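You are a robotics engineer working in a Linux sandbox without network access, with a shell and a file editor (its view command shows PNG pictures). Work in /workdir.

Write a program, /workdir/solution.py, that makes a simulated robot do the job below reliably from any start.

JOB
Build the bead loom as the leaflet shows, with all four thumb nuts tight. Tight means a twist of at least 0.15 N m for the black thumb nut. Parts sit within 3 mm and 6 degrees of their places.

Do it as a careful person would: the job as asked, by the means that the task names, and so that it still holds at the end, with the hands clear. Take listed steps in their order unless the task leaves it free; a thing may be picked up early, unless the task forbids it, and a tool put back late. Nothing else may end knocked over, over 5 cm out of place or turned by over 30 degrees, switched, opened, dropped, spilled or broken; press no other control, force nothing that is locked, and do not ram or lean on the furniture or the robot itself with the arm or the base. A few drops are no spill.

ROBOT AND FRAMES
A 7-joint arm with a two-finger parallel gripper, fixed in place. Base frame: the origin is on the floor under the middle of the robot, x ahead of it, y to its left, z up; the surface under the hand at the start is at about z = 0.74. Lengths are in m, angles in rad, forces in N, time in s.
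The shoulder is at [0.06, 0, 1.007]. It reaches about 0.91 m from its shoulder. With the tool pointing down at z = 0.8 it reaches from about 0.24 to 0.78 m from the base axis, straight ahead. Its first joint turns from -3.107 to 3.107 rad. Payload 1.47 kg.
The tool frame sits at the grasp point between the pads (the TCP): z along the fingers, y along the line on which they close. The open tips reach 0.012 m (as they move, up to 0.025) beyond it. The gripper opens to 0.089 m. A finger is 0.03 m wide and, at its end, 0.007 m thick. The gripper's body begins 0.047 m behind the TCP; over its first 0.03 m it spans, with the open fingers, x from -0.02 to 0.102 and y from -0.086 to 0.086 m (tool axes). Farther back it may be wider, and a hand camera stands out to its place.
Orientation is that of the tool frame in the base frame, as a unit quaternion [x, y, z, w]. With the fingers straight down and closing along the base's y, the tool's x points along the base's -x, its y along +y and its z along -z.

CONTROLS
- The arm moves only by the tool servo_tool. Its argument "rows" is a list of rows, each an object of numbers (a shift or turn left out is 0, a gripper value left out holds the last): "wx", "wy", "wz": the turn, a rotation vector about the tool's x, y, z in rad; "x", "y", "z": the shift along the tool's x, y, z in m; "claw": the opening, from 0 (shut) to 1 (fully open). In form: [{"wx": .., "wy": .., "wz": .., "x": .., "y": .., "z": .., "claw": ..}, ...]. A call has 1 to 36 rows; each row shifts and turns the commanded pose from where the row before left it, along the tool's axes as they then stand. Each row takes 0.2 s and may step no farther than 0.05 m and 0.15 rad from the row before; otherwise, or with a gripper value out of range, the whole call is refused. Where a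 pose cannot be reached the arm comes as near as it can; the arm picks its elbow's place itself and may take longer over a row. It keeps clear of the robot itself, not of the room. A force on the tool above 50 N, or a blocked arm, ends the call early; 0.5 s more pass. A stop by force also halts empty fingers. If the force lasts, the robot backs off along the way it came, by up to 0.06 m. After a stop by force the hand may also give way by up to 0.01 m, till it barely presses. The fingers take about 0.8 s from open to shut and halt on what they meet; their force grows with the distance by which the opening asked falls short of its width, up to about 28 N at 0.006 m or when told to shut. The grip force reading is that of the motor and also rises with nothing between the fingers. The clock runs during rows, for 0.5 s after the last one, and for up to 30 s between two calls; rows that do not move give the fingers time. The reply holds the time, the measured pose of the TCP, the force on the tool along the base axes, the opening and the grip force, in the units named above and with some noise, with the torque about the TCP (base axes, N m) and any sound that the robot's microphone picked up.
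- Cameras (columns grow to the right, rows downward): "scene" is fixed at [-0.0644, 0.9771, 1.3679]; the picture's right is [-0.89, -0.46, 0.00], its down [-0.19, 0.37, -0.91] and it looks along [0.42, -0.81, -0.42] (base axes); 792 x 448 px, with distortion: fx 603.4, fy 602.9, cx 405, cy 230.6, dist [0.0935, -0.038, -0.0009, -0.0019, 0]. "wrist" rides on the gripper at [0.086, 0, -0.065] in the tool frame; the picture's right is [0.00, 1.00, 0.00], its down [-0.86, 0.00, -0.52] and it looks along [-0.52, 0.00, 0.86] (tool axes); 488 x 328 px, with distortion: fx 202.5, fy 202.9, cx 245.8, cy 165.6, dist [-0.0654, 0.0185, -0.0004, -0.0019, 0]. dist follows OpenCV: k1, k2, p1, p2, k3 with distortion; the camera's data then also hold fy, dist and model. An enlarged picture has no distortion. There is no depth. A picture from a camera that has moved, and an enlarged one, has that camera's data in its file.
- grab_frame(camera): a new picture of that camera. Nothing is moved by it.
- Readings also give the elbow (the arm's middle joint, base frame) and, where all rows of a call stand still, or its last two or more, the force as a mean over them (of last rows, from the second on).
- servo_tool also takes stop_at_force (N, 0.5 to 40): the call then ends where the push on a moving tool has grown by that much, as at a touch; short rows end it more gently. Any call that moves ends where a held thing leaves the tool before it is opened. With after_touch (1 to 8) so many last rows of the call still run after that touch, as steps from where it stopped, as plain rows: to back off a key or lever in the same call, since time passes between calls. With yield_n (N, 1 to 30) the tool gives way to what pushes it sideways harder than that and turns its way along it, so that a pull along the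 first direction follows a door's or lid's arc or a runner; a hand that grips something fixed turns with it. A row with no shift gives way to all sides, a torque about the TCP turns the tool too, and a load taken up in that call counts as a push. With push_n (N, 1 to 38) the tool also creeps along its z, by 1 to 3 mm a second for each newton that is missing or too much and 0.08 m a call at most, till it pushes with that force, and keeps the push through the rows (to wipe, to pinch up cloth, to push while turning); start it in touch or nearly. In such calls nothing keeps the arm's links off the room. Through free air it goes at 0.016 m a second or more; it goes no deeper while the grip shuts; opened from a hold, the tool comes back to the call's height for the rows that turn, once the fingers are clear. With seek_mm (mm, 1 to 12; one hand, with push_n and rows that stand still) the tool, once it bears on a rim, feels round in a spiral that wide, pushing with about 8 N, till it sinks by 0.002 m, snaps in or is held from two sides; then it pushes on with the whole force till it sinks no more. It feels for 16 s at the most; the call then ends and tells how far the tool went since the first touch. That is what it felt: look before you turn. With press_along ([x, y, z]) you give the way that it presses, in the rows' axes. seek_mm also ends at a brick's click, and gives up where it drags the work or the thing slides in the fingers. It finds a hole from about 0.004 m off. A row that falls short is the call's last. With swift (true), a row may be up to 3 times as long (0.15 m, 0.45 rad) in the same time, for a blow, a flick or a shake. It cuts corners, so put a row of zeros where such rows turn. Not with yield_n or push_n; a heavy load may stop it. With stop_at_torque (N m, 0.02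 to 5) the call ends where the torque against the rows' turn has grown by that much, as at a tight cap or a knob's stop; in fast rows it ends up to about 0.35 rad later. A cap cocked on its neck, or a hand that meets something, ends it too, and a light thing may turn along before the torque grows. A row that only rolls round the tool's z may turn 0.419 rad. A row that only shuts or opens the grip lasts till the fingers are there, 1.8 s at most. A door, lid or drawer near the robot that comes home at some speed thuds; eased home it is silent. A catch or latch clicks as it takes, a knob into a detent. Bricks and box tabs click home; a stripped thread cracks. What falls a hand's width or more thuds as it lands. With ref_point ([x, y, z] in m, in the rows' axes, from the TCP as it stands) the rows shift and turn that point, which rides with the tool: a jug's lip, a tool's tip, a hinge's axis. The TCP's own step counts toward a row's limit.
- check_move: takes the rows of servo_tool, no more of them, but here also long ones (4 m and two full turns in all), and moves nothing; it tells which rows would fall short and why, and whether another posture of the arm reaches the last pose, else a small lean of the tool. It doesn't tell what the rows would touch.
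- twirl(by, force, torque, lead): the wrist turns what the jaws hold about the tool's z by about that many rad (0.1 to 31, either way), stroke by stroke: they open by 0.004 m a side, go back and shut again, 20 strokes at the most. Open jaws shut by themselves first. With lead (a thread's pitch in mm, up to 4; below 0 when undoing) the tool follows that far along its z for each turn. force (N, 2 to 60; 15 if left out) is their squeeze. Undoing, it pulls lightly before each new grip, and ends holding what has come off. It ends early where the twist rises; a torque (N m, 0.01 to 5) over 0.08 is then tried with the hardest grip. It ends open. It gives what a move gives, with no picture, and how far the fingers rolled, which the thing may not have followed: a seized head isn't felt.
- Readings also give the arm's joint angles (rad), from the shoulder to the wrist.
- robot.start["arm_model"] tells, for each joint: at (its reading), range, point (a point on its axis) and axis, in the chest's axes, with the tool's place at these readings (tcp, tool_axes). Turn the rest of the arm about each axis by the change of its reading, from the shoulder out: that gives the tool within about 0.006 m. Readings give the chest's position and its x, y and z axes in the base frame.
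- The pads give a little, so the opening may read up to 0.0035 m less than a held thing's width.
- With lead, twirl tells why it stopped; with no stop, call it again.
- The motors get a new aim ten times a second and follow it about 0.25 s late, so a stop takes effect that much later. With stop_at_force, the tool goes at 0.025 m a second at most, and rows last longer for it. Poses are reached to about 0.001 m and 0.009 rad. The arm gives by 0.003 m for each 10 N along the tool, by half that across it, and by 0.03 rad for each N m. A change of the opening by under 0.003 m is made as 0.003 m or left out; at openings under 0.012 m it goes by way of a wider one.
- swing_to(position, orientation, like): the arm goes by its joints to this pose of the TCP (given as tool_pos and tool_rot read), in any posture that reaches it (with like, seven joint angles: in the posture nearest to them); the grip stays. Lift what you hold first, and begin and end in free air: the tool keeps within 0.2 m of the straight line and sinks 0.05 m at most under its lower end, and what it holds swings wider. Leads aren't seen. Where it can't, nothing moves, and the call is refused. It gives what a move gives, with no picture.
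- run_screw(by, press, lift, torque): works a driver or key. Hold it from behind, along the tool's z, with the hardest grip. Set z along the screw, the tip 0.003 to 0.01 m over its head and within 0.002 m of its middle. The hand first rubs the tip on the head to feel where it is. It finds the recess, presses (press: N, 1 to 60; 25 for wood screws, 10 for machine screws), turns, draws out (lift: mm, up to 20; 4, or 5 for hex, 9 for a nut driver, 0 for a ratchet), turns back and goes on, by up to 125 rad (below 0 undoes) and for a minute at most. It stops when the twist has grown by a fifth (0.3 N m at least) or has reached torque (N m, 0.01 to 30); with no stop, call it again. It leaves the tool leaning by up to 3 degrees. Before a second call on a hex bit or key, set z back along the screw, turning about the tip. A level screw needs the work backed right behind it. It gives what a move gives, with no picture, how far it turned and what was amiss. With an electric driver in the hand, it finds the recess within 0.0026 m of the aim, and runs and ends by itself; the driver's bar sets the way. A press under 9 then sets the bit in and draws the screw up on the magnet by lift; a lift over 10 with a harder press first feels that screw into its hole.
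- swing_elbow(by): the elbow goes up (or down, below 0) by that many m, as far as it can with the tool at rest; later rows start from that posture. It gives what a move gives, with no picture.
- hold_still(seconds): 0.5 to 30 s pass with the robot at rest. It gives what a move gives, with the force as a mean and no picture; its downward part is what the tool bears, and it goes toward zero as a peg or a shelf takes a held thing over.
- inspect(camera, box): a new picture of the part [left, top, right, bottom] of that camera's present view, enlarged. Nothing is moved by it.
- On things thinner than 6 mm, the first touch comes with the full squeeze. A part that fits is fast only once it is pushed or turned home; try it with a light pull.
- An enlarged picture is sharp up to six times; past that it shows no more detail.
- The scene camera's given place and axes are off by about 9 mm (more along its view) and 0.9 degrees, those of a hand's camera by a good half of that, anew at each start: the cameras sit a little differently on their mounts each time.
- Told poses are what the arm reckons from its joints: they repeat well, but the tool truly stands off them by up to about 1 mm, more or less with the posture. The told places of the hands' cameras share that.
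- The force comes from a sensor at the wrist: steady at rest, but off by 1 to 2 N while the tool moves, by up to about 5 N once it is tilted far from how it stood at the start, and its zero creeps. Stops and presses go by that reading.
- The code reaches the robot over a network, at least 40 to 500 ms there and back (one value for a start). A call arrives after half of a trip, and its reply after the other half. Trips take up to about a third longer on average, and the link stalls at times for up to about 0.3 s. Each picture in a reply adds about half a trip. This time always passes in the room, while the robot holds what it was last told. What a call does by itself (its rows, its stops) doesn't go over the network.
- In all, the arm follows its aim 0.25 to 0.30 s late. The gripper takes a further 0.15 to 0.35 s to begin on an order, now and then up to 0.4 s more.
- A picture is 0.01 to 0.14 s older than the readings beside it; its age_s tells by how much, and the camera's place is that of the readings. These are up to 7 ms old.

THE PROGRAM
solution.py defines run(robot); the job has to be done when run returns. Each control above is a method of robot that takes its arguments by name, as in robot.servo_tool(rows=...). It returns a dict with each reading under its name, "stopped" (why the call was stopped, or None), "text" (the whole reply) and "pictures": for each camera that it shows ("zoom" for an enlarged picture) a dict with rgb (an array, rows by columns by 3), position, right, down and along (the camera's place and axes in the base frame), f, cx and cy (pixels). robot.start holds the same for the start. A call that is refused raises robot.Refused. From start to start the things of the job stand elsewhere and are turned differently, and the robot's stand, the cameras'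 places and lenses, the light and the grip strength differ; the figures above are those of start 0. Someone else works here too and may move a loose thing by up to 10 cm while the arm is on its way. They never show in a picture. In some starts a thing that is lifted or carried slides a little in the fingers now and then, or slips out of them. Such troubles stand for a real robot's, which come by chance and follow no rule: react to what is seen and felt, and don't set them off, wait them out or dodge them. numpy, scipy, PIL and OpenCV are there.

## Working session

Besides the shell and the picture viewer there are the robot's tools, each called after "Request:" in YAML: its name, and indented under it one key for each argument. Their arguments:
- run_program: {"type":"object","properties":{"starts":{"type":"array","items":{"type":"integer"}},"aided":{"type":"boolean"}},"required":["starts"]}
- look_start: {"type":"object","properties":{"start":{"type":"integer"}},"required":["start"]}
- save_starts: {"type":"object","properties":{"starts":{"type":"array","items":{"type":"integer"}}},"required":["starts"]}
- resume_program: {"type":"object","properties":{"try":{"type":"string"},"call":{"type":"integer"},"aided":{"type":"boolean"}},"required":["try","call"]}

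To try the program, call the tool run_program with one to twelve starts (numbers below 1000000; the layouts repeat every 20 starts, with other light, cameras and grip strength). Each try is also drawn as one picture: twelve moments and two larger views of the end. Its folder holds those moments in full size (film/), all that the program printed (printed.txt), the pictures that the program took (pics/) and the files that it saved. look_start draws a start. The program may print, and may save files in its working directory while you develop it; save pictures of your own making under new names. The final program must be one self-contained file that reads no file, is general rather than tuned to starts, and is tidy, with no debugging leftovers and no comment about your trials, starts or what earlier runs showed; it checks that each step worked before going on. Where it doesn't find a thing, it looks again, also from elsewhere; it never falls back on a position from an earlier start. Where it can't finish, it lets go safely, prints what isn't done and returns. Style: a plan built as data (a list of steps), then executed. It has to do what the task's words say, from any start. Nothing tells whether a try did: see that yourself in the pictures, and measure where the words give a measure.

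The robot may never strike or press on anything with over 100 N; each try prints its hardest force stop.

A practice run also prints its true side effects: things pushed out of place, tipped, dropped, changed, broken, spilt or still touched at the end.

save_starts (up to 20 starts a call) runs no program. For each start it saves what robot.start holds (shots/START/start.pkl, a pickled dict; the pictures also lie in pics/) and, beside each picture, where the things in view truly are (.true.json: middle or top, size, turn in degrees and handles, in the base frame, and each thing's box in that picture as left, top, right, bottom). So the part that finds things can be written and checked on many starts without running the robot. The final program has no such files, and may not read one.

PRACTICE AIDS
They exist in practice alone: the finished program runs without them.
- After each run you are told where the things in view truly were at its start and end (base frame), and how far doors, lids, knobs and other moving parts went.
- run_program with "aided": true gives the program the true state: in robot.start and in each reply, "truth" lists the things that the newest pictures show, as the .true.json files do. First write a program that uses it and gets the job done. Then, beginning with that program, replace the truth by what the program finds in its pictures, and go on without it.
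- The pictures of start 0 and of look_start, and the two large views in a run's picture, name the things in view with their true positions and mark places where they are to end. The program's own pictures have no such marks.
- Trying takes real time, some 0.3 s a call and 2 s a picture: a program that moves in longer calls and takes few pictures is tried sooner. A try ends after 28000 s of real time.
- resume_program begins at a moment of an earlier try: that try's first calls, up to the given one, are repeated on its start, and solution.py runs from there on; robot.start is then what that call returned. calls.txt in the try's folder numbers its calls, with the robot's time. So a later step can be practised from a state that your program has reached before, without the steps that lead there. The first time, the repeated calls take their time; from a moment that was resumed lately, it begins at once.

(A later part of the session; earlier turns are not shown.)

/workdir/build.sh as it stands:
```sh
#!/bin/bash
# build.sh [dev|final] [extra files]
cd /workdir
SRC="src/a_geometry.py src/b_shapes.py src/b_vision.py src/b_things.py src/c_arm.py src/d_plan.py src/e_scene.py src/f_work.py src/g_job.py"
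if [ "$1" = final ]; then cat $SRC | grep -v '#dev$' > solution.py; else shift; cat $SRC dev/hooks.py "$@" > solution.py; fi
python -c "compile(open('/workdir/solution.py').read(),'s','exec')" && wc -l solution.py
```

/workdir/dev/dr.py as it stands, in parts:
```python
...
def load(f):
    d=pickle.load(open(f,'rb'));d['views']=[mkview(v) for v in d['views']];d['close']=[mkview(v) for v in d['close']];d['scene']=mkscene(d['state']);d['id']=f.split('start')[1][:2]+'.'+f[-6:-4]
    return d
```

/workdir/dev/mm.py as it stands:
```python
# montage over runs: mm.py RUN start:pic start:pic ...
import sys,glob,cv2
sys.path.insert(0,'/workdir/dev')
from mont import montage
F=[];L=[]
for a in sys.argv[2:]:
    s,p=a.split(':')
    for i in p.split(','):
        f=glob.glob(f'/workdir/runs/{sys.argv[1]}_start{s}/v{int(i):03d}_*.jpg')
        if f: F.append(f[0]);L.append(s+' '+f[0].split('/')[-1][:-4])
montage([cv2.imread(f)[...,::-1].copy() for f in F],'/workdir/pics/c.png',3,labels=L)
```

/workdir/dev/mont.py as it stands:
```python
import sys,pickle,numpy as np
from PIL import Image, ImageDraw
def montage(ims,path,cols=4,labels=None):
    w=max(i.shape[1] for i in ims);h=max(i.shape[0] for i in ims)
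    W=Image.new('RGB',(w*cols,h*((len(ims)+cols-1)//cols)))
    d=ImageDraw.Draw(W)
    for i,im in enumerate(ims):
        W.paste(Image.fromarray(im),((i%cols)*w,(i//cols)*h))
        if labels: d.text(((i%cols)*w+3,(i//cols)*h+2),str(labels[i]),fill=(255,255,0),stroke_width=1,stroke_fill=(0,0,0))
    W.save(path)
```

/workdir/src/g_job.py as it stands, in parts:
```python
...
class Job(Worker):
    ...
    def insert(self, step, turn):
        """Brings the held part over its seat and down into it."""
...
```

Request:
run_program:
  starts: [170,174,175,176,177,178,179,180,181,182,183,184]

```text
start 170: the program ran to its end; ended at 1321 s after 393 calls; force stops 0; side effects: none; picture: runs/025_start170/film.png
truly, at the start (base frame, m): loom bed middle [0.504, -0.107, 0.773], turned 96.0 degrees; loom post middle [0.429, 0.259, 0.767], turned 92.0 degrees; loom post middle [0.418, 0.17, 0.767], turned 91.0 degrees; warp roller middle [0.478, 0.231, 0.755], turned -179.0 degrees; red warp comb middle [0.547, 0.217, 0.776], turned 1.0 degrees; reel pin middle [0.548, 0.132, 0.774], turned -89.0 degrees; red thread reel middle [0.484, 0.109, 0.76], turned 120.0 degrees; loom post middle [0.425, -0.399, 0.767], turned -97.0 degrees; loom post middle [0.364, -0.282, 0.762], turned -23.0 degrees; warp roller middle [0.484, -0.417, 0.755], turned 173.0 degrees; red warp comb middle [0.551, -0.44, 0.776], turned -7.0 degrees; reel pin middle [0.54, -0.524, 0.774], turned -97.0 degrees; white thread reel middle [0.42, -0.461, 0.76], turned -5.0 degrees; black thumb nut middle [0.38, 0.266, 0.753], turned 133.0 degrees; black thumb nut middle [0.375, 0.19, 0.753], turned 164.0 degrees; black thumb nut middle [0.354, -0.361, 0.753], turned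 -65.0 degrees
truly, at the end (base frame, m): loom bed middle [0.498, -0.111, 0.773], turned 94.0 degrees; loom post middle [0.449, 0.028, 0.774], turned 94.0 degrees; loom post middle [0.528, 0.033, 0.774], turned 94.0 degrees; warp roller middle [0.49, 0.023, 0.785], turned 94.0 degrees; red warp comb middle [0.491, -0.016, 0.777], turned -86.0 degrees; reel pin middle [0.45, -0.149, 0.773], turned -125.0 degrees; red thread reel middle [0.45, -0.149, 0.773], turned 87.0 degrees; loom post middle [0.467, -0.254, 0.774], turned -86.0 degrees; loom post middle [0.547, -0.249, 0.774], turned -86.0 degrees; warp roller middle [0.507, -0.244, 0.785], turned -86.0 degrees; red warp comb middle [0.504, -0.205, 0.777], turned 94.0 degrees; reel pin middle [0.445, -0.079, 0.773], turned -56.0 degrees; white thread reel middle [0.446, -0.08, 0.773], turned 28.0 degrees; black thumb nut middle [0.448, 0.034, 0.805], turned 22.0 degrees; black thumb nut middle [0.528, 0.04, 0.805], turned 119.0 degrees; black thumb nut middle [0.548, -0.256, 0.805], turned -58.0 degrees
The loom is built.

start 174: the program ran to its end; ended at 1452 s after 407 calls; force stops 0; side effects: none; picture: runs/025_start174/film.png
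truly, at the start (base frame, m): loom bed middle [0.36, 0.332, 0.773], turned -87.0 degrees; loom post middle [0.094, 0.6, 0.767], turned 129.0 degrees; loom post middle [0.201, 0.606, 0.767], turned -42.0 degrees; warp roller middle [0.145, 0.607, 0.755], turned -131.0 degrees; red warp comb middle [0.201, 0.649, 0.776], turned 49.0 degrees; reel pin middle [0.266, 0.593, 0.774], turned -41.0 degrees; red thread reel middle [0.22, 0.54, 0.76], turned -41.0 degrees; loom post middle [0.531, 0.114, 0.767], turned -51.0 degrees; loom post middle [0.638, 0.052, 0.767], turned -135.0 degrees; warp roller middle [0.585, 0.145, 0.755], turned -141.0 degrees; red warp comb middle [0.647, 0.177, 0.776], turned 39.0 degrees; reel pin middle [0.701, 0.112, 0.774], turned -51.0 degrees; white thread reel middle [0.68, 0.077, 0.76], turned 139.0 degrees; black thumb nut middle [0.059, 0.523, 0.753], turned -41.0 degrees; black thumb nut middle [0.117, 0.546, 0.753], turned -55.0 degrees; black thumb nut middle [0.57, -0.024, 0.753], turned 35.0 degrees
truly, at the end (base frame, m): loom bed middle [0.361, 0.331, 0.773], turned -86.0 degrees; loom post middle [0.392, 0.474, 0.774], turned 94.0 degrees; loom post middle [0.312, 0.469, 0.774], turned 94.0 degrees; warp roller middle [0.354, 0.464, 0.785], turned 94.0 degrees; red warp comb middle [0.355, 0.426, 0.777], turned -86.0 degrees; reel pin middle [0.409, 0.369, 0.773], turned -56.0 degrees; red thread reel middle [0.409, 0.369, 0.773], turned -64.0 degrees; loom post middle [0.33, 0.187, 0.774], turned -86.0 degrees; loom post middle [0.41, 0.193, 0.774], turned -86.0 degrees; warp roller middle [0.371, 0.197, 0.785], turned -86.0 degrees; red warp comb middle [0.367, 0.236, 0.777], turned 94.0 degrees; reel pin middle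 [0.413, 0.299, 0.773], turned -57.0 degrees; white thread reel middle [0.413, 0.299, 0.773], turned 146.0 degrees; black thumb nut middle [0.391, 0.481, 0.805], turned -51.0 degrees; black thumb nut middle [0.311, 0.476, 0.805], turned 68.0 degrees; black thumb nut middle [0.411, 0.186, 0.805], turned 104.0 degrees
The loom is built.

start 175: the program ran to its end; ended at 1441 s after 436 calls; force stops 0; side effects: none; picture: runs/025_start175/film.png
truly, at the start (base frame, m): loom bed middle [0.461, -0.022, 0.773], turned -95.0 degrees; loom post middle [0.422, 0.331, 0.767], turned 114.0 degrees; loom post middle [0.426, 0.27, 0.767], turned 86.0 degrees; warp roller middle [0.492, 0.326, 0.755], turned 176.0 degrees; red warp comb middle [0.559, 0.306, 0.776], turned -4.0 degrees; reel pin middle [0.553, 0.221, 0.774], turned -94.0 degrees; red thread reel middle [0.511, 0.23, 0.76], turned -115.0 degrees; loom post middle [0.422, -0.281, 0.767], turned 166.0 degrees; loom post middle [0.406, -0.406, 0.767], turned -141.0 degrees; warp roller middle [0.475, -0.302, 0.755], turned -180.0 degrees; red warp comb middle [0.544, -0.317, 0.776], turned 0.0 degrees; reel pin middle [0.544, -0.402, 0.774], turned -90.0 degrees; white thread reel middle [0.346, -0.411, 0.76], turned 99.0 degrees; black thumb nut middle [0.373, 0.344, 0.753], turned -94.0 degrees; black thumb nut middle [0.368, 0.275, 0.753], turned -94.0 degrees; black thumb nut middle [0.346, -0.265, 0.753], turned -58.0 degrees
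truly, at the end (base frame, m): loom bed middle [0.458, -0.018, 0.773], turned -96.0 degrees; loom post middle [0.511, 0.118, 0.774], turned 84.0 degrees; loom post middle [0.432, 0.126, 0.774], turned 84.0 degrees; warp roller middle [0.472, 0.115, 0.785], turned 84.0 degrees; red warp comb middle [0.467, 0.076, 0.777], turned -96.0 degrees; reel pin middle [0.511, 0.012, 0.774], turned -131.0 degrees; red thread reel middle [0.511, 0.012, 0.773], turned -119.0 degrees; loom post middle [0.404, -0.154, 0.774], turned -95.0 degrees; loom post middle [0.484, -0.162, 0.774], turned -95.0 degrees; warp roller middle [0.444, -0.151, 0.785], turned -96.0 degrees; red warp comb middle [0.449, -0.112, 0.777], turned 84.0 degrees; reel pin middle [0.504, -0.058, 0.773], turned -51.0 degrees; white thread reel middle [0.504, -0.057, 0.773], turned 107.0 degrees; black thumb nut middle [0.512, 0.125, 0.805], turned -155.0 degrees; black thumb nut middle [0.432, 0.133, 0.805], turned -135.0 degrees; black thumb nut middle [0.403, -0.161, 0.805], turned -7.0 degrees
The loom is built.

start 176: the program ran to its end; ended at 1331 s after 385 calls; force stops 0; side effects: none; picture: runs/025_start176/film.png
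truly, at the start (base frame, m): loom bed middle [0.511, -0.176, 0.773], turned -99.0 degrees; loom post middle [0.37, 0.004, 0.762], turned 155.0 degrees; loom post middle [0.533, 0.029, 0.762], turned 170.0 degrees; warp roller middle [0.477, 0.202, 0.755], turned 179.0 degrees; red warp comb middle [0.546, 0.186, 0.776], turned -1.0 degrees; reel pin middle [0.545, 0.101, 0.774], turned -91.0 degrees; red thread reel middle [0.475, 0.102, 0.76], turned -91.0 degrees; loom post middle [0.418, -0.44, 0.767], turned -91.0 degrees; loom post middle [0.488, -0.565, 0.767], turned 169.0 degrees; warp roller middle [0.48, -0.451, 0.755], turned 179.0 degrees; red warp comb middle [0.548, -0.468, 0.776], turned -1.0 degrees; reel pin middle [0.546, -0.553, 0.774], turned -91.0 degrees; white thread reel middle [0.436, -0.573, 0.76], turned 125.0 degrees; black thumb nut middle [0.38, 0.211, 0.753], turned 165.0 degrees; black thumb nut middle [0.371, 0.155, 0.753], turned -81.0 degrees; black thumb nut middle [0.372, -0.492, 0.753], turned -70.0 degrees
truly, at the end (base frame, m): loom bed middle [0.506, -0.175, 0.773], turned -99.0 degrees; loom post middle [0.567, -0.042, 0.774], turned 81.0 degrees; loom post middle [0.488, -0.03, 0.774], turned 81.0 degrees; warp roller middle [0.528, -0.043, 0.785], turned 81.0 degrees; red warp comb middle [0.52, -0.082, 0.777], turned -99.0 degrees; reel pin middle [0.56, -0.148, 0.773], turned -123.0 degrees; red thread reel middle [0.56, -0.148, 0.773], turned -115.0 degrees; loom post middle [0.445, -0.309, 0.774], turned -99.0 degrees; loom post middle [0.524, -0.32, 0.774], turned -98.0 degrees; warp roller middle [0.485, -0.307, 0.785], turned -98.0 degrees; red warp comb middle [0.492, -0.269, 0.777], turned 81.0 degrees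; reel pin middle [0.549, -0.217, 0.773], turned -69.0 degrees; white thread reel middle [0.549, -0.216, 0.773], turned 163.0 degrees; black thumb nut middle [0.568, -0.035, 0.805], turned 108.0 degrees; black thumb nut middle [0.488, -0.023, 0.805], turned -134.0 degrees; black thumb nut middle [0.444, -0.315, 0.805], turned -64.0 degrees
The loom is built.

start 177: the program ran to its end; ended at 1435 s after 394 calls; force stops 0; side effects: none; picture: runs/025_start177/film.png
truly, at the start (base frame, m): loom bed middle [0.443, -0.151, 0.773], turned 178.0 degrees; loom post middle [0.422, 0.256, 0.767], turned 16.0 degrees; loom post middle [0.412, 0.186, 0.767], turned 72.0 degrees; warp roller middle [0.489, 0.226, 0.755], turned 179.0 degrees; red warp comb middle [0.558, 0.21, 0.776], turned -1.0 degrees; reel pin middle [0.556, 0.125, 0.774], turned -91.0 degrees; red thread reel middle [0.471, 0.127, 0.76], turned -15.0 degrees; loom post middle [0.411, -0.349, 0.767], turned -49.0 degrees; loom post middle [0.331, -0.431, 0.767], turned 55.0 degrees; warp roller middle [0.47, -0.39, 0.755], turned 175.0 degrees; red warp comb middle [0.537, -0.411, 0.776], turned -5.0 degrees; reel pin middle [0.529, -0.496, 0.774], turned -95.0 degrees; white thread reel middle [0.392, -0.506, 0.76], turned 29.0 degrees; black thumb nut middle [0.367, 0.216, 0.753], turned -2.0 degrees; black thumb nut middle [0.369, 0.169, 0.753], turned -91.0 degrees; black thumb nut middle [0.47, -0.489, 0.753], turned 131.0 degrees
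truly, at the end (base frame, m): loom bed middle [0.435, -0.153, 0.773], turned 177.0 degrees; loom post middle [0.292, -0.186, 0.774], turned 177.0 degrees; loom post middle [0.296, -0.106, 0.774], turned 177.0 degrees; warp roller middle [0.301, -0.147, 0.785], turned -3.0 degrees; red warp comb middle [0.34, -0.149, 0.777], turned 177.0 degrees; reel pin middle [0.398, -0.202, 0.773], turned -130.0 degrees; red thread reel middle [0.468, -0.204, 0.773], turned -101.0 degrees; loom post middle [0.578, -0.12, 0.774], turned -3.0 degrees; loom post middle [0.574, -0.2, 0.774], turned -3.0 degrees; warp roller middle [0.568, -0.159, 0.785], turned 177.0 degrees; red warp comb middle [0.53, -0.158, 0.777], turned -2.0 degrees; reel pin middle [0.468, -0.205, 0.773], turned -68.0 degrees; white thread reel middle [0.399, -0.202, 0.773], turned 56.0 degrees; black thumb nut middle [0.289, -0.106, 0.805], turned -43.0 degrees; black thumb nut middle [0.584, -0.12, 0.805], turned -179.0 degrees; black thumb nut middle [0.581, -0.2, 0.805], turned 173.0 degrees
The loom is built.

start 178: the program ran to its end; ended at 1453 s after 441 calls; force stops 0; side effects: none; picture: runs/025_start178/film.png
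truly, at the start (base frame, m): loom bed middle [0.455, 0.43, 0.773], turned -41.0 degrees; loom post middle [0.108, 0.631, 0.767], turned 18.0 degrees; loom post middle [0.172, 0.568, 0.767], turned 135.0 degrees; warp roller middle [0.173, 0.654, 0.755], turned -135.0 degrees; red warp comb middle [0.232, 0.692, 0.776], turned 45.0 degrees; reel pin middle [0.292, 0.631, 0.774], turned -45.0 degrees; red thread reel middle [0.23, 0.592, 0.76], turned 143.0 degrees; loom post middle [0.516, 0.207, 0.763], turned -151.0 degrees; loom post middle [0.571, 0.066, 0.767], turned -95.0 degrees; warp roller middle [0.635, 0.194, 0.755], turned -140.0 degrees; red warp comb middle [0.697, 0.226, 0.776], turned 40.0 degrees; reel pin middle [0.751, 0.161, 0.774], turned -50.0 degrees; white thread reel middle [0.698, 0.116, 0.76], turned -50.0 degrees; black thumb nut middle [0.081, 0.576, 0.753], turned -45.0 degrees; black thumb nut middle [0.152, 0.511, 0.753], turned 22.0 degrees; black thumb nut middle [0.537, 0.125, 0.753], turned -50.0 degrees
truly, at the end (base frame, m): loom bed middle [0.451, 0.431, 0.773], turned -41.0 degrees; loom post middle [0.371, 0.553, 0.774], turned 139.0 degrees; loom post middle [0.319, 0.493, 0.774], turned 139.0 degrees; warp roller middle [0.351, 0.519, 0.785], turned 139.0 degrees; red warp comb middle [0.379, 0.493, 0.777], turned -41.0 degrees; reel pin middle [0.458, 0.491, 0.773], turned -71.0 degrees; red thread reel middle [0.458, 0.491, 0.773], turned 117.0 degrees; loom post middle [0.532, 0.308, 0.774], turned -41.0 degrees; loom post middle [0.584, 0.368, 0.774], turned -41.0 degrees; warp roller middle [0.552, 0.343, 0.785], turned -41.0 degrees; red warp comb middle [0.523, 0.369, 0.777], turned 139.0 degrees; reel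 pin middle [0.51, 0.445, 0.773], turned -11.0 degrees; white thread reel middle [0.511, 0.445, 0.773], turned -31.0 degrees; black thumb nut middle [0.366, 0.558, 0.805], turned -85.0 degrees; black thumb nut middle [0.313, 0.497, 0.805], turned -6.0 degrees; black thumb nut middle [0.589, 0.364, 0.805], turned -50.0 degrees
The loom is built.

start 179: the program ran to its end; ended at 1325 s after 403 calls; force stops 0; side effects: none; picture: runs/025_start179/film.png
truly, at the start (base frame, m): loom bed middle [0.46, 0.221, 0.773], turned 173.0 degrees; loom post middle [0.196, 0.482, 0.767], turned -48.0 degrees; loom post middle [0.252, 0.445, 0.767], turned -153.0 degrees; warp roller middle [0.248, 0.515, 0.755], turned -138.0 degrees; red warp comb middle [0.31, 0.55, 0.776], turned 42.0 degrees; reel pin middle [0.366, 0.486, 0.774], turned -48.0 degrees; red thread reel middle [0.298, 0.405, 0.76], turned 53.0 degrees; loom post middle [0.63, 0.023, 0.767], turned -52.0 degrees; loom post middle [0.56, -0.007, 0.767], turned -50.0 degrees; warp roller middle [0.685, 0.053, 0.755], turned -142.0 degrees; red warp comb middle [0.748, 0.083, 0.776], turned 38.0 degrees; reel pin middle [0.8, 0.016, 0.774], turned -52.0 degrees; white thread reel middle [0.745, -0.027, 0.76], turned -52.0 degrees; black thumb nut middle [0.153, 0.443, 0.753], turned -48.0 degrees; black thumb nut middle [0.221, 0.373, 0.753], turned 123.0 degrees; black thumb nut middle [0.695, -0.086, 0.753], turned 62.0 degrees
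truly, at the end (base frame, m): loom bed middle [0.459, 0.215, 0.773], turned 173.0 degrees; loom post middle [0.314, 0.193, 0.774], turned 173.0 degrees; loom post middle [0.324, 0.272, 0.774], turned 172.0 degrees; warp roller middle [0.326, 0.232, 0.785], turned 172.0 degrees; red warp comb middle [0.365, 0.226, 0.777], turned -7.0 degrees; reel pin middle [0.418, 0.17, 0.773], turned -83.0 degrees; red thread reel middle [0.488, 0.161, 0.773], turned 14.0 degrees; loom post middle [0.605, 0.236, 0.774], turned -8.0 degrees; loom post middle [0.594, 0.157, 0.774], turned -7.0 degrees; warp roller middle [0.593, 0.199, 0.785], turned -7.0 degrees; red warp comb middle [0.553, 0.202, 0.777], turned 173.0 degrees; reel pin middle [0.487, 0.161, 0.773], turned -38.0 degrees; white thread reel middle [0.418, 0.17, 0.773], turned -30.0 degrees; black thumb nut middle [0.307, 0.194, 0.805], turned -143.0 degrees; black thumb nut middle [0.318, 0.273, 0.805], turned 91.0 degrees; black thumb nut middle [0.601, 0.156, 0.805], turned 79.0 degrees
The loom is built.

start 180: the program ran to its end; ended at 1455 s after 423 calls; force stops 0; side effects: none; picture: runs/025_start180/film.png
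truly, at the start (base frame, m): loom bed middle [0.526, -0.124, 0.773], turned -94.0 degrees; loom post middle [0.423, 0.25, 0.767], turned -90.0 degrees; loom post middle [0.366, 0.028, 0.762], turned -35.0 degrees; warp roller middle [0.484, 0.24, 0.755], turned -180.0 degrees; red warp comb middle [0.553, 0.225, 0.776], turned 0.0 degrees; reel pin middle [0.553, 0.14, 0.774], turned -90.0 degrees; red thread reel middle [0.426, 0.136, 0.76], turned -162.0 degrees; loom post middle [0.401, -0.415, 0.767], turned 170.0 degrees; loom post middle [0.415, -0.504, 0.767], turned -178.0 degrees; warp roller middle [0.485, -0.4, 0.755], turned -180.0 degrees; red warp comb middle [0.553, -0.415, 0.776], turned 0.0 degrees; reel pin middle [0.553, -0.5, 0.774], turned -90.0 degrees; white thread reel middle [0.358, -0.263, 0.755], turned -91.0 degrees; black thumb nut middle [0.38, 0.281, 0.753], turned -104.0 degrees; black thumb nut middle [0.366, 0.168, 0.753], turned 136.0 degrees; black thumb nut middle [0.357, -0.466, 0.753], turned -163.0 degrees
truly, at the end (base frame, m): loom bed middle [0.52, -0.12, 0.773], turned -93.0 degrees; loom post middle [0.568, 0.018, 0.774], turned 86.0 degrees; loom post middle [0.489, 0.023, 0.774], turned 86.0 degrees; warp roller middle [0.529, 0.014, 0.785], turned 86.0 degrees; red warp comb middle [0.527, -0.025, 0.777], turned -94.0 degrees; reel pin middle [0.572, -0.088, 0.773], turned -108.0 degrees; red thread reel middle [0.572, -0.087, 0.773], turned 135.0 degrees; loom post middle [0.472, -0.259, 0.774], turned -93.0 degrees; loom post middle [0.552, -0.263, 0.774], turned -94.0 degrees; warp roller middle [0.512, -0.253, 0.785], turned -93.0 degrees; red warp comb middle [0.515, -0.215, 0.777], turned 86.0 degrees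; reel pin middle [0.568, -0.158, 0.773], turned -63.0 degrees; white thread reel middle [0.568, -0.158, 0.773], turned -64.0 degrees; black thumb nut middle [0.569, 0.025, 0.805], turned 108.0 degrees; black thumb nut middle [0.489, 0.03, 0.805], turned 109.0 degrees; black thumb nut middle [0.471, -0.265, 0.805], turned 150.0 degrees
The loom is built.

start 181: the program ran to its end; ended at 1461 s after 458 calls; force stops 0; side effects: none; picture: runs/025_start181/film.png
truly, at the start (base frame, m): loom bed middle [0.42, 0.319, 0.773], turned -38.0 degrees; loom post middle [0.11, 0.576, 0.767], turned -30.0 degrees; loom post middle [0.172, 0.497, 0.767], turned 135.0 degrees; warp roller middle [0.173, 0.583, 0.755], turned -135.0 degrees; red warp comb middle [0.232, 0.621, 0.776], turned 45.0 degrees; reel pin middle [0.292, 0.561, 0.774], turned -45.0 degrees; red thread reel middle [0.243, 0.511, 0.76], turned -45.0 degrees; loom post middle [0.571, 0.071, 0.767], turned -38.0 degrees; loom post middle [0.681, -0.002, 0.767], turned -107.0 degrees; warp roller middle [0.617, 0.113, 0.755], turned -128.0 degrees; red warp comb middle [0.671, 0.157, 0.776], turned 52.0 degrees; reel pin middle [0.738, 0.105, 0.774], turned -38.0 degrees; white thread reel middle [0.694, 0.066, 0.76], turned -80.0 degrees; black thumb nut middle [0.081, 0.537, 0.753], turned -165.0 degrees; black thumb nut middle [0.131, 0.456, 0.753], turned -45.0 degrees; black thumb nut middle [0.569, -0.017, 0.753], turned -8.0 degrees
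truly, at the end (base frame, m): loom bed middle [0.421, 0.317, 0.773], turned -38.0 degrees; loom post middle [0.335, 0.436, 0.774], turned 142.0 degrees; loom post middle [0.285, 0.373, 0.774], turned 142.0 degrees; warp roller middle [0.316, 0.4, 0.785], turned 142.0 degrees; red warp comb middle [0.346, 0.376, 0.777], turned -38.0 degrees; reel pin middle [0.424, 0.379, 0.773], turned -67.0 degrees; red thread reel middle [0.423, 0.378, 0.773], turned -38.0 degrees; loom post middle [0.507, 0.199, 0.774], turned -38.0 degrees; loom post middle [0.556, 0.262, 0.774], turned -38.0 degrees; warp roller middle [0.527, 0.236, 0.785], turned -38.0 degrees; red warp comb middle [0.495, 0.259, 0.777], turned 142.0 degrees; reel pin middle [0.479, 0.336, 0.773], turned -8.0 degrees; white thread reel middle [0.479, 0.336, 0.773], turned -43.0 degrees; black thumb nut middle [0.329, 0.44, 0.805], turned 157.0 degrees; black thumb nut middle [0.279, 0.377, 0.805], turned -78.0 degrees; black thumb nut middle [0.562, 0.258, 0.805], turned -57.0 degrees
The loom is built.

start 182: the program ran to its end; ended at 1406 s after 404 calls; force stops 0; side effects: none; picture: runs/025_start182/film.png
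truly, at the start (base frame, m): loom bed middle [0.53, 0.346, 0.773], turned 149.0 degrees; loom post middle [0.236, 0.58, 0.767], turned -45.0 degrees; loom post middle [0.285, 0.53, 0.767], turned 135.0 degrees; warp roller middle [0.287, 0.616, 0.755], turned -135.0 degrees; red warp comb middle [0.346, 0.654, 0.776], turned 45.0 degrees; reel pin middle [0.406, 0.593, 0.774], turned -45.0 degrees; red thread reel middle [0.356, 0.544, 0.76], turned -45.0 degrees; loom post middle [0.645, 0.12, 0.767], turned 121.0 degrees; loom post middle [0.776, 0.039, 0.767], turned -167.0 degrees; warp roller middle [0.734, 0.168, 0.755], turned -135.0 degrees; red warp comb middle [0.793, 0.206, 0.776], turned 45.0 degrees; reel pin middle [0.853, 0.147, 0.774], turned -45.0 degrees; white thread reel middle [0.804, 0.097, 0.76], turned -45.0 degrees; black thumb nut middle [0.195, 0.539, 0.753], turned -45.0 degrees; black thumb nut middle [0.244, 0.489, 0.753], turned -45.0 degrees; black thumb nut middle [0.734, 0.007, 0.753], turned 58.0 degrees
truly, at the end (base frame, m): loom bed middle [0.527, 0.339, 0.773], turned 148.0 degrees; loom post middle [0.386, 0.38, 0.774], turned 148.0 degrees; loom post middle [0.428, 0.448, 0.774], turned 148.0 degrees; warp roller middle [0.414, 0.41, 0.785], turned 148.0 degrees; red warp comb middle [0.446, 0.389, 0.777], turned -32.0 degrees; reel pin middle [0.53, 0.278, 0.773], turned -76.0 degrees; red thread reel middle [0.531, 0.279, 0.773], turned -108.0 degrees; loom post middle [0.668, 0.3, 0.774], turned -32.0 degrees; loom post middle [0.626, 0.231, 0.774], turned -32.0 degrees; warp roller middle [0.641, 0.269, 0.785], turned -32.0 degrees; red warp comb middle [0.608, 0.289, 0.777], turned 149.0 degrees; reel pin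 middle [0.471, 0.315, 0.773], turned 44.0 degrees; white thread reel middle [0.471, 0.315, 0.773], turned -2.0 degrees; black thumb nut middle [0.38, 0.383, 0.805], turned -87.0 degrees; black thumb nut middle [0.422, 0.451, 0.805], turned -76.0 degrees; black thumb nut middle [0.632, 0.227, 0.805], turned 115.0 degrees
The loom is built.

start 183: the program ran to its end; ended at 1439 s after 419 calls; force stops 0; side effects: none; picture: runs/025_start183/film.png
truly, at the start (base frame, m): loom bed middle [0.467, 0.462, 0.773], turned -42.0 degrees; loom post middle [0.158, 0.653, 0.767], turned -45.0 degrees; loom post middle [0.207, 0.603, 0.767], turned 135.0 degrees; warp roller middle [0.208, 0.689, 0.755], turned -135.0 degrees; red warp comb middle [0.267, 0.727, 0.776], turned 45.0 degrees; reel pin middle [0.327, 0.667, 0.774], turned -45.0 degrees; red thread reel middle [0.233, 0.547, 0.76], turned 11.0 degrees; loom post middle [0.6, 0.181, 0.767], turned 134.0 degrees; loom post middle [0.702, 0.128, 0.767], turned -150.0 degrees; warp roller middle [0.654, 0.231, 0.755], turned -123.0 degrees; red warp comb middle [0.704, 0.28, 0.776], turned 57.0 degrees; reel pin middle [0.775, 0.234, 0.774], turned -33.0 degrees; white thread reel middle [0.737, 0.175, 0.76], turned -33.0 degrees; black thumb nut middle [0.117, 0.612, 0.753], turned -45.0 degrees; black thumb nut middle [0.166, 0.562, 0.753], turned -45.0 degrees; black thumb nut middle [0.512, 0.204, 0.748], turned -73.0 degrees
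truly, at the end (base frame, m): loom bed middle [0.468, 0.462, 0.773], turned -42.0 degrees; loom post middle [0.391, 0.586, 0.774], turned 137.0 degrees; loom post middle [0.337, 0.528, 0.774], turned 138.0 degrees; warp roller middle [0.369, 0.552, 0.785], turned 137.0 degrees; red warp comb middle [0.398, 0.526, 0.777], turned -42.0 degrees; reel pin middle [0.476, 0.522, 0.773], turned -72.0 degrees; red thread reel middle [0.475, 0.522, 0.773], turned -19.0 degrees; loom post middle [0.545, 0.338, 0.774], turned -43.0 degrees; loom post middle [0.599, 0.396, 0.774], turned -43.0 degrees; warp roller middle [0.567, 0.372, 0.785], turned -43.0 degrees; red warp comb middle [0.539, 0.398, 0.777], turned 138.0 degrees; reel pin middle [0.527, 0.475, 0.773], turned 2.0 degrees; white thread reel middle [0.527, 0.475, 0.773], turned -1.0 degrees; black thumb nut middle [0.385, 0.591, 0.805], turned -86.0 degrees; black thumb nut middle [0.332, 0.532, 0.805], turned -67.0 degrees; black thumb nut middle [0.55, 0.333, 0.805], turned -90.0 degrees
The loom is built.

start 184: the program ran to its end; ended at 1345 s after 404 calls; force stops 0; side effects: none; picture: runs/025_start184/film.png
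truly, at the start (base frame, m): loom bed middle [0.339, 0.351, 0.773], turned -94.0 degrees; loom post middle [0.077, 0.589, 0.767], turned -44.0 degrees; loom post middle [0.166, 0.642, 0.767], turned -27.0 degrees; warp roller middle [0.127, 0.626, 0.755], turned -134.0 degrees; red warp comb middle [0.185, 0.665, 0.776], turned 46.0 degrees; reel pin middle [0.247, 0.606, 0.774], turned -44.0 degrees; red thread reel middle [0.173, 0.514, 0.76], turned 133.0 degrees; loom post middle [0.547, 0.095, 0.767], turned -161.0 degrees; loom post middle [0.452, 0.118, 0.762], turned 64.0 degrees; warp roller middle [0.59, 0.158, 0.755], turned -131.0 degrees; red warp comb middle [0.647, 0.2, 0.776], turned 49.0 degrees; reel pin middle [0.711, 0.145, 0.774], turned -41.0 degrees; white thread reel middle [0.497, 0.057, 0.76], turned 178.0 degrees; black thumb nut middle [0.024, 0.56, 0.753], turned -65.0 degrees; black thumb nut middle [0.097, 0.495, 0.753], turned 71.0 degrees; black thumb nut middle [0.634, 0.027, 0.753], turned -84.0 degrees
truly, at the end (base frame, m): loom bed middle [0.339, 0.345, 0.773], turned -94.0 degrees; loom post middle [0.389, 0.483, 0.774], turned 86.0 degrees; loom post middle [0.309, 0.489, 0.774], turned 86.0 degrees; warp roller middle [0.349, 0.479, 0.785], turned 86.0 degrees; red warp comb middle [0.346, 0.439, 0.777], turned -94.0 degrees; reel pin middle [0.391, 0.376, 0.773], turned -65.0 degrees; red thread reel middle [0.391, 0.377, 0.773], turned 54.0 degrees; loom post middle [0.369, 0.201, 0.774], turned -94.0 degrees; loom post middle [0.29, 0.207, 0.774], turned -94.0 degrees; warp roller middle [0.329, 0.212, 0.785], turned -94.0 degrees; red warp comb middle [0.333, 0.25, 0.777], turned 86.0 degrees; reel pin middle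 [0.386, 0.306, 0.773], turned -19.0 degrees; white thread reel middle [0.387, 0.306, 0.773], turned -162.0 degrees; black thumb nut middle [0.389, 0.49, 0.805], turned -178.0 degrees; black thumb nut middle [0.309, 0.495, 0.805], turned 43.0 degrees; black thumb nut middle [0.369, 0.194, 0.805], turned -53.0 degrees
The loom is built.
```

```bash
cd /workdir && python dev/sum.py 025 | grep -vE ": (seek[-0-9.]+, |regrip, )+$" | cut -c1-190; for d in runs/025_start*; do echo "$(basename $d) torque $(grep -c 'rose to the torque' $d/log.txt) $(grep -E '^[0-9]+ (spot|calibrated|tray)' $d/log.txt | sed -E 's/\[.*//; s/^[0-9]+ //' | awk '{printf "%s ", ($1=="tray")?$2:$NF}')"; done
cat > dev/endm.py <<'E'
import sys,glob,cv2
sys.path.insert(0,'/workdir/dev')
from mont import montage
D=sorted(glob.glob(f'/workdir/runs/{sys.argv[1]}_start*'));ims=[];L=[]
import json,numpy as np
for d in D:
    F=sorted(glob.glob(d+'/pics/*_zoom.png'),key=lambda f:int(f.split('/')[-1].split('_')[0]))
    fs=[json.load(open(f[:-4]+'.json'))['f'] for f in F]
    # the last run of five wide views = the review
    wide=[abs(f-fs[5])<2 for f in fs];runs=[i for i in range(len(F)-4) if all(wide[i:i+5])]
    i=runs[-1]
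    while i-1 in runs: i-=1
    ims.append(cv2.imread(F[i+int(sys.argv[2])])[...,::-1].copy());L.append(d.split('start')[1])
montage(ims,'/workdir/pics/c.png',4,labels=L)
E
python dev/endm.py 025 2
```

```text
#### 025_start170 The loom is built.
   review 1300.9: END 1320.7,
#### 025_start174 The loom is built.
   review 1396.2: review doubts, s0.37, claim, END 1451.5,
#### 025_start175 The loom is built.
   comb 2 1149.9: #069 comb may not be seated, s0.35, claim, 
   review 1393.1: review doubts, s0.53, claim, END 1441.0,
#### 025_start176 The loom is built.
   review 1308.4: END 1330.7,
#### 025_start177 The loom is built.
   thumb nut 1 364.7: #042 nut is not in fingers, s0.66, 
   review 1414.1: END 1434.6,
#### 025_start178 The loom is built.
   thumb nut 2 532.0: #047 nut is not in fingers, s0.60, 
   comb 1 1118.7: #073 comb may not be seated, s0.33, seek-1.1, 
   review 1434.9: END 1453.0,
#### 025_start179 The loom is built.
   review 1309.1: END 1324.8,
#### 025_start180 The loom is built.
   thumb nut 1 388.4: #042 nut is not in fingers, s0.65, 
   review 1434.0: END 1454.2,
#### 025_start181 The loom is built.
   thumb nut 2 511.3: #047 nut is not in fingers, s0.66, 
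   pin 1 1189.2: s0.05, s0.28, 
   review 1408.2: review doubts, s0.33, claim, END 1460.8,
#### 025_start182 The loom is built.
   review 1354.4: review doubts, s0.41, claim, END 1406.0,
#### 025_start183 The loom is built.
   thumb nut 4 913.0: #057 nut is not in fingers, s0.63, 
   review 1377.5: review doubts, s0.36, claim, END 1438.9,
#### 025_start184 The loom is built.
   review 1329.0: END 1344.7,
025_start170 torque 4 0.602 0.595 0.578 0.52 0.7 0.875 0.686 0.764 
025_start174 torque 4 0.642 0.614 0.658 0.538 0.568 0.833 0.671 0.756 
025_start175 torque 4 0.627 0.593 0.644 0.455 0.814 0.853 0.788 0.768 
025_start176 torque 4 0.643 0.495 0.697 0.514 0.703 0.821 0.784 0.741 
025_start177 torque 4 0.658 0.562 0.627 0.604 0.672 0.842 0.778 0.728 
025_start178 torque 4 0.65 0.681 0.61 0.441 0.703 0.807 0.715 0.787 
025_start179 torque 4 0.732 0.543 0.689 0.468 0.716 0.874 0.713 0.736 
025_start180 torque 4 0.667 0.57 0.658 0.483 0.638 0.832 0.79 0.704 
025_start181 torque 4 0.672 0.729 0.591 0.51 0.641 0.869 0.687 0.679 
025_start182 torque 4 0.685 0.66 0.598 0.531 0.671 0.879 0.801 0.697 
025_start183 torque 4 0.666 0.663 0.693 0.543 0.676 0.809 0.754 0.737 
025_start184 torque 4 0.627 0.623 0.683 0.548 0.761 0.835 0.718 0.781 
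```

View /workdir/pics/c.png

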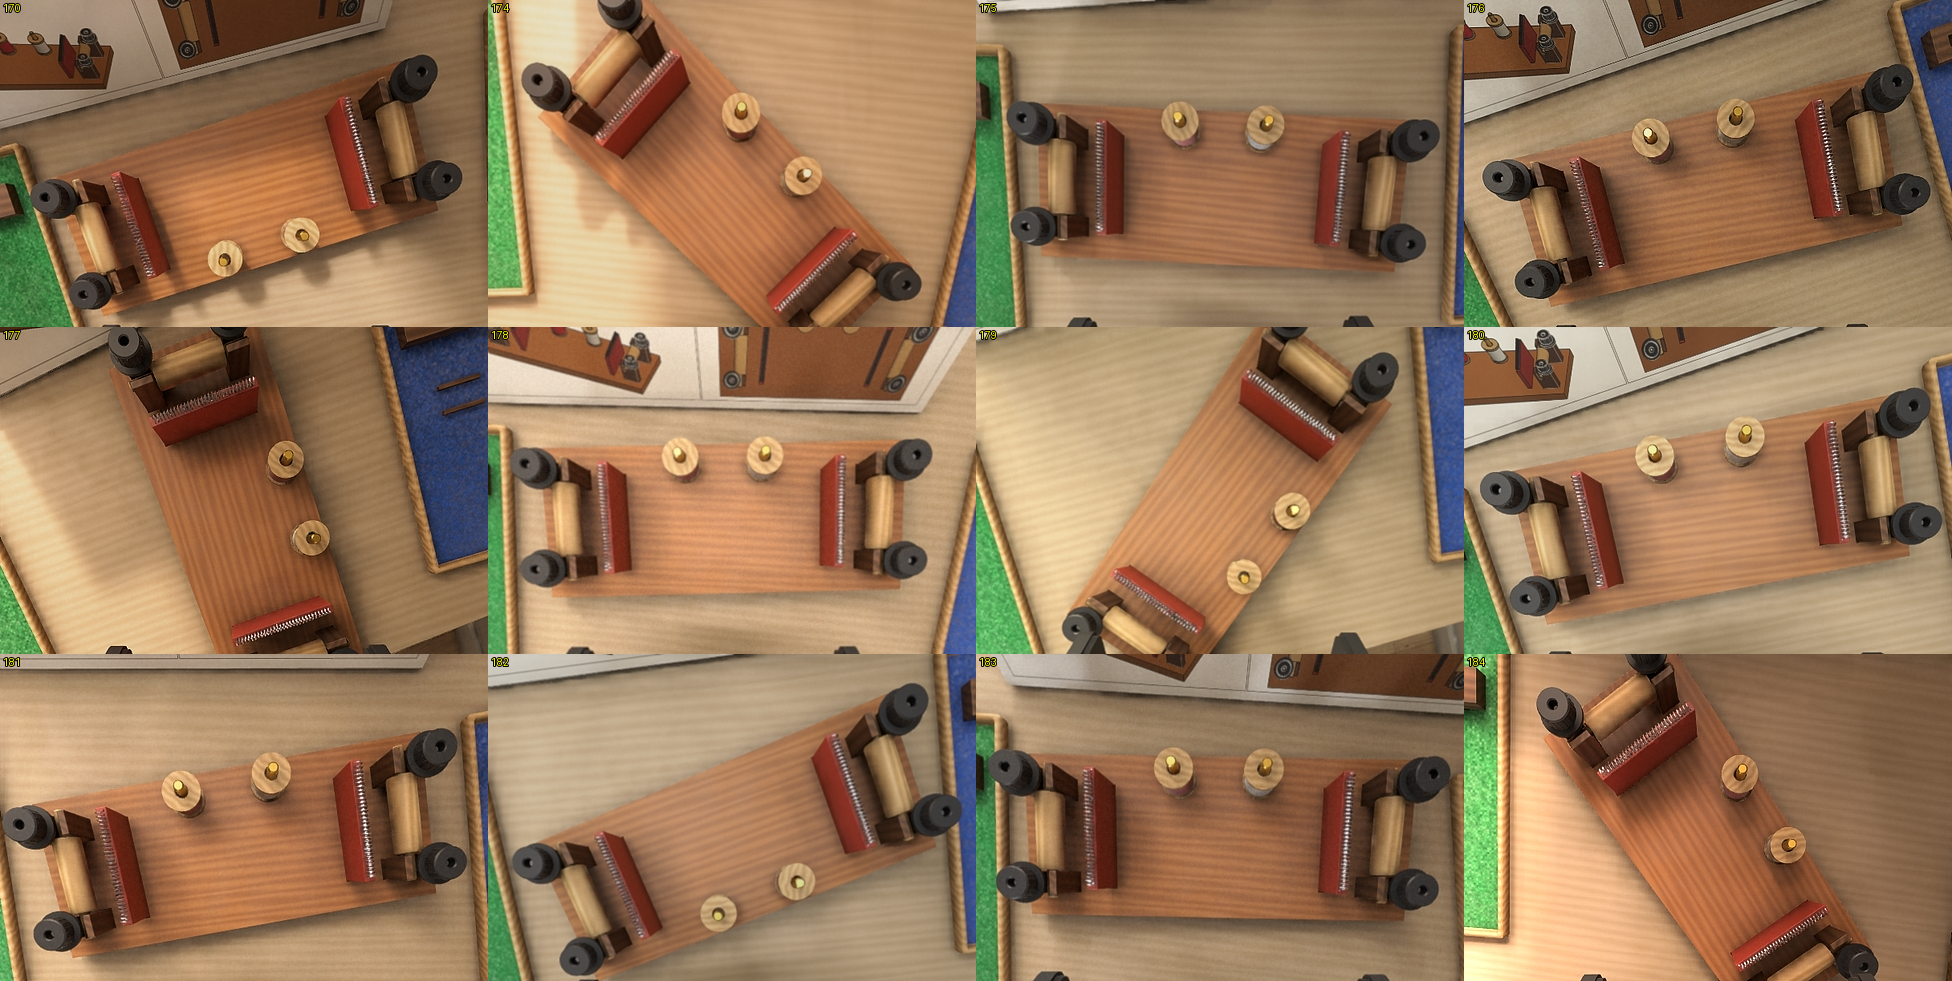

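```bash
cd /workdir && awk '/== comb 1/{f=1} /== comb 2/{f=0} f' runs/025_start178/log.txt | cut -c1-160; echo; awk '/== comb 2/{f=1} /== pin 1/{f=0} f' runs/025_start175/log.txt | cut -c1-160 | tail -14; python dev/mm.py 025 178:72,73,74,75,76
```

```text
== comb 1 1118.7
068   move True rest 0 0 cost 0.8 0.1 0.0 width 0.008 0.022 0.016
068   seen 0.35 [ 0.26  0.88 -0.  ] polar [-0.   -0.   -1.07] joints [ 1.29  1.    0.03  0.88 -0.03  1.26 -1.06]
069   grip 8.0 error [-0.37  0.58  0.53] [0.3, 0.6, 0.7]
069   held 0.50 best 0.50 [-0.3   0.41 -0.59] [-0.06  1.01  0.47]
069    bed 0.98 [0.59 0.15 0.25] [-0.02 -0.04  0.09]
070   held 0.72 best 0.72 [-0.06  0.23  1.86] [ 1.31 -4.95 -0.58]
070    bed 0.94 [0.1  0.24 0.11] [ 0.06 -0.   -0.13]
071   above [ 0.52 -0.4  -0.51]
071   way in 5.5 None [-0.7, 1.0, 3.2]
071   bear 4.0 5.1 [-1.0, -0.1, 2.2] True
071   bear 10 2.3 [-0.7, -0.2, 1.5] True
071    bed 0.90 [-0.22 -0.04 -0.28] [-0.05 -0.04 -0.01]
071   seated 0.50 free 0.87 [2.66 3.   7.  ]
073   MISHAP the comb may not be seated [0.38 0.49 0.78] 1159.7
073   relocate bed 0.83 [-0.19 -0.63 -0.44] [-0.03 -0.04  0.08]
073    bed 0.78 [0.27 0.49 0.39] [ 0.   -0.01 -0.04]
073   suspect comb 0.286 [381.89 494.26 776.17] 0.337
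076   adopt comb 0.337 [382.75 493.83 781.1 ] up [0.01 0.12 0.99] red 0.0
079   move True rest 0 0 cost 0.5 0.2 0.0 width 0.008 0.022 0.016
079   seen 0.27 [ 0.03 -0.48  0.1 ] polar [-0.02 -0.12  0.14] joints [ 1.11  0.45 -0.12  1.84  0.04  0.74  0.13]
080   grip 8.0 error [-0.43 -0.35  0.63] [0.1, 0.4, 0.6]
080   held 0.72 best 0.72 [ 1.69  0.31 -0.16] [-0.12  1.01  0.08]
080    bed 0.98 [0.21 0.08 0.2 ] [ 0.01 -0.01  0.12]
081   held 0.71 best 0.71 [-0.43 -0.04 -0.15] [-0.12  0.35  0.45]
081    bed 0.91 [-0.24  0.07  0.12] [ 0.05 -0.   -0.13]
082   above [-0.56  0.18  0.11]
082   way in 5.7 None [-1.2, -2.7, 2.8]
082   bear 4.0 4.1 [0.2, -1.2, -1.1] True
082   bear 10 3.9 [-0.4, -1.0, 0.4] True
082   seek -1.1 None 1237.0
082   bear 3.0 -1.2 [0.7, 0.2, 1.2] True
082    bed 0.91 [-1.58 -0.85 -0.34] [0.02 0.01 0.19]
082   seated 0.83 free 0.82 [ 0.66 -1.45  0.45]

067    bed 0.87 [-0.13  0.11 -0.08] [-0.04 -0.   -0.07]
068   held 0.88 best 0.88 [ 1.17  0.26 -0.04] [-0.64  1.69  0.08]
068    bed 0.79 [-0.21 -0.24  0.06] [-0.01 -0.03  0.13]
069   above [ 0.24  0.42 -0.04]
069   way in 4.9 None [-4.6, -2.5, 4.0]
069   bear 4.0 3.9 [-1.1, -1.0, 0.2] True
069   bear 10 2.9 [-1.3, -0.8, 1.2] True
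069    bed 0.79 [0.16 0.25 0.08] [ 0.01 -0.   -0.05]
069   MISHAP the comb may not be seated [ 0.45 -0.11  0.78] 1191.9
069   relocate bed 0.85 [ 0.09  0.04 -0.33] [ 0.04 -0.02  0.02]
069    bed 0.78 [-0.18  0.03  0.17] [-0.02 -0.06  0.03]
069   suspect comb 0.316 [ 447.72 -113.03  778.91] 0.358
072   adopt comb 0.358 [ 448.09 -112.59  776.85] up [-0.  0.  1.] red 0.0
075   claim [0.83 0.18 0.06]
```

View /workdir/pics/c.png

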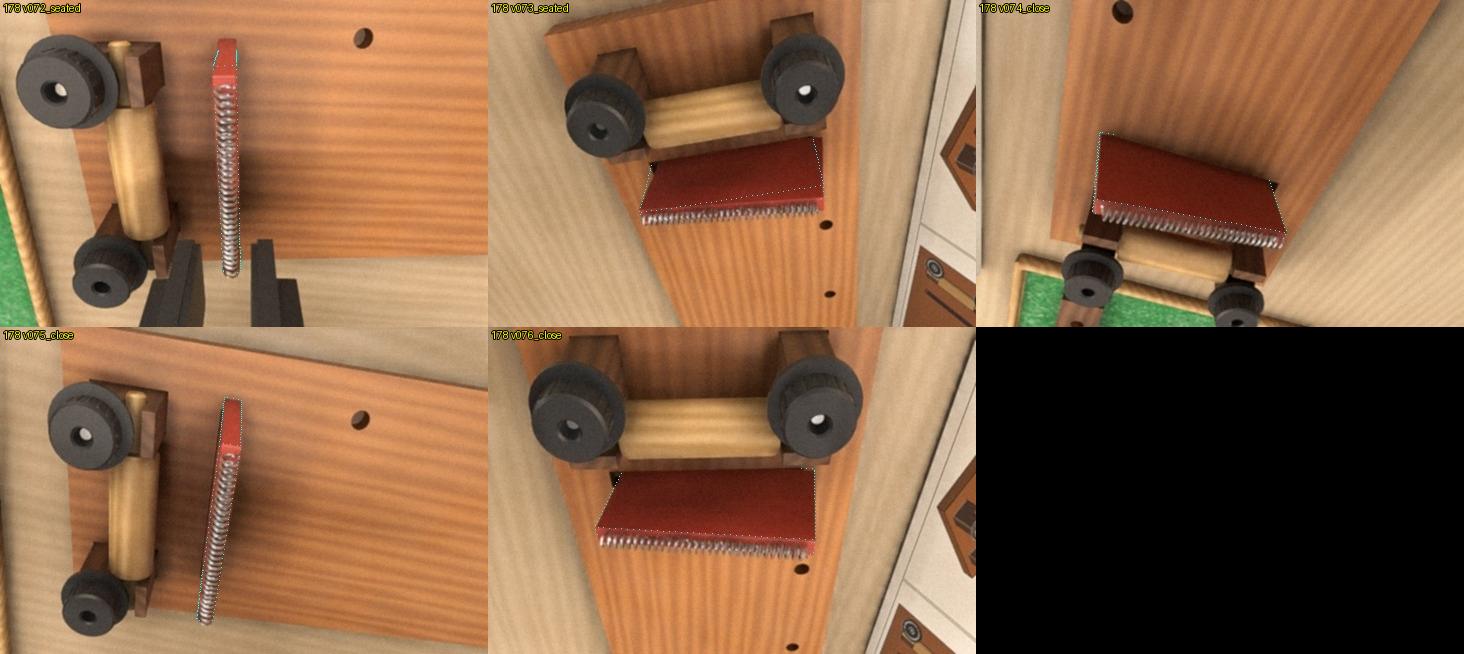

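```bash
cd /workdir && ./build.sh final && awk 'length>120' solution.py | wc -l && python dev/lint.py | grep -v "attr?"; grep -nE "note\(|show\(|#dev|[^e]open\(|pickle|truth" solution.py; cp solution.py dev/final_v8.py; md5sum solution.py
```

```text
2047 solution.py
0
unused ['run']
long []
af2c0331b2ce26b85bc9d9c0eaa1bcbe  solution.py
```

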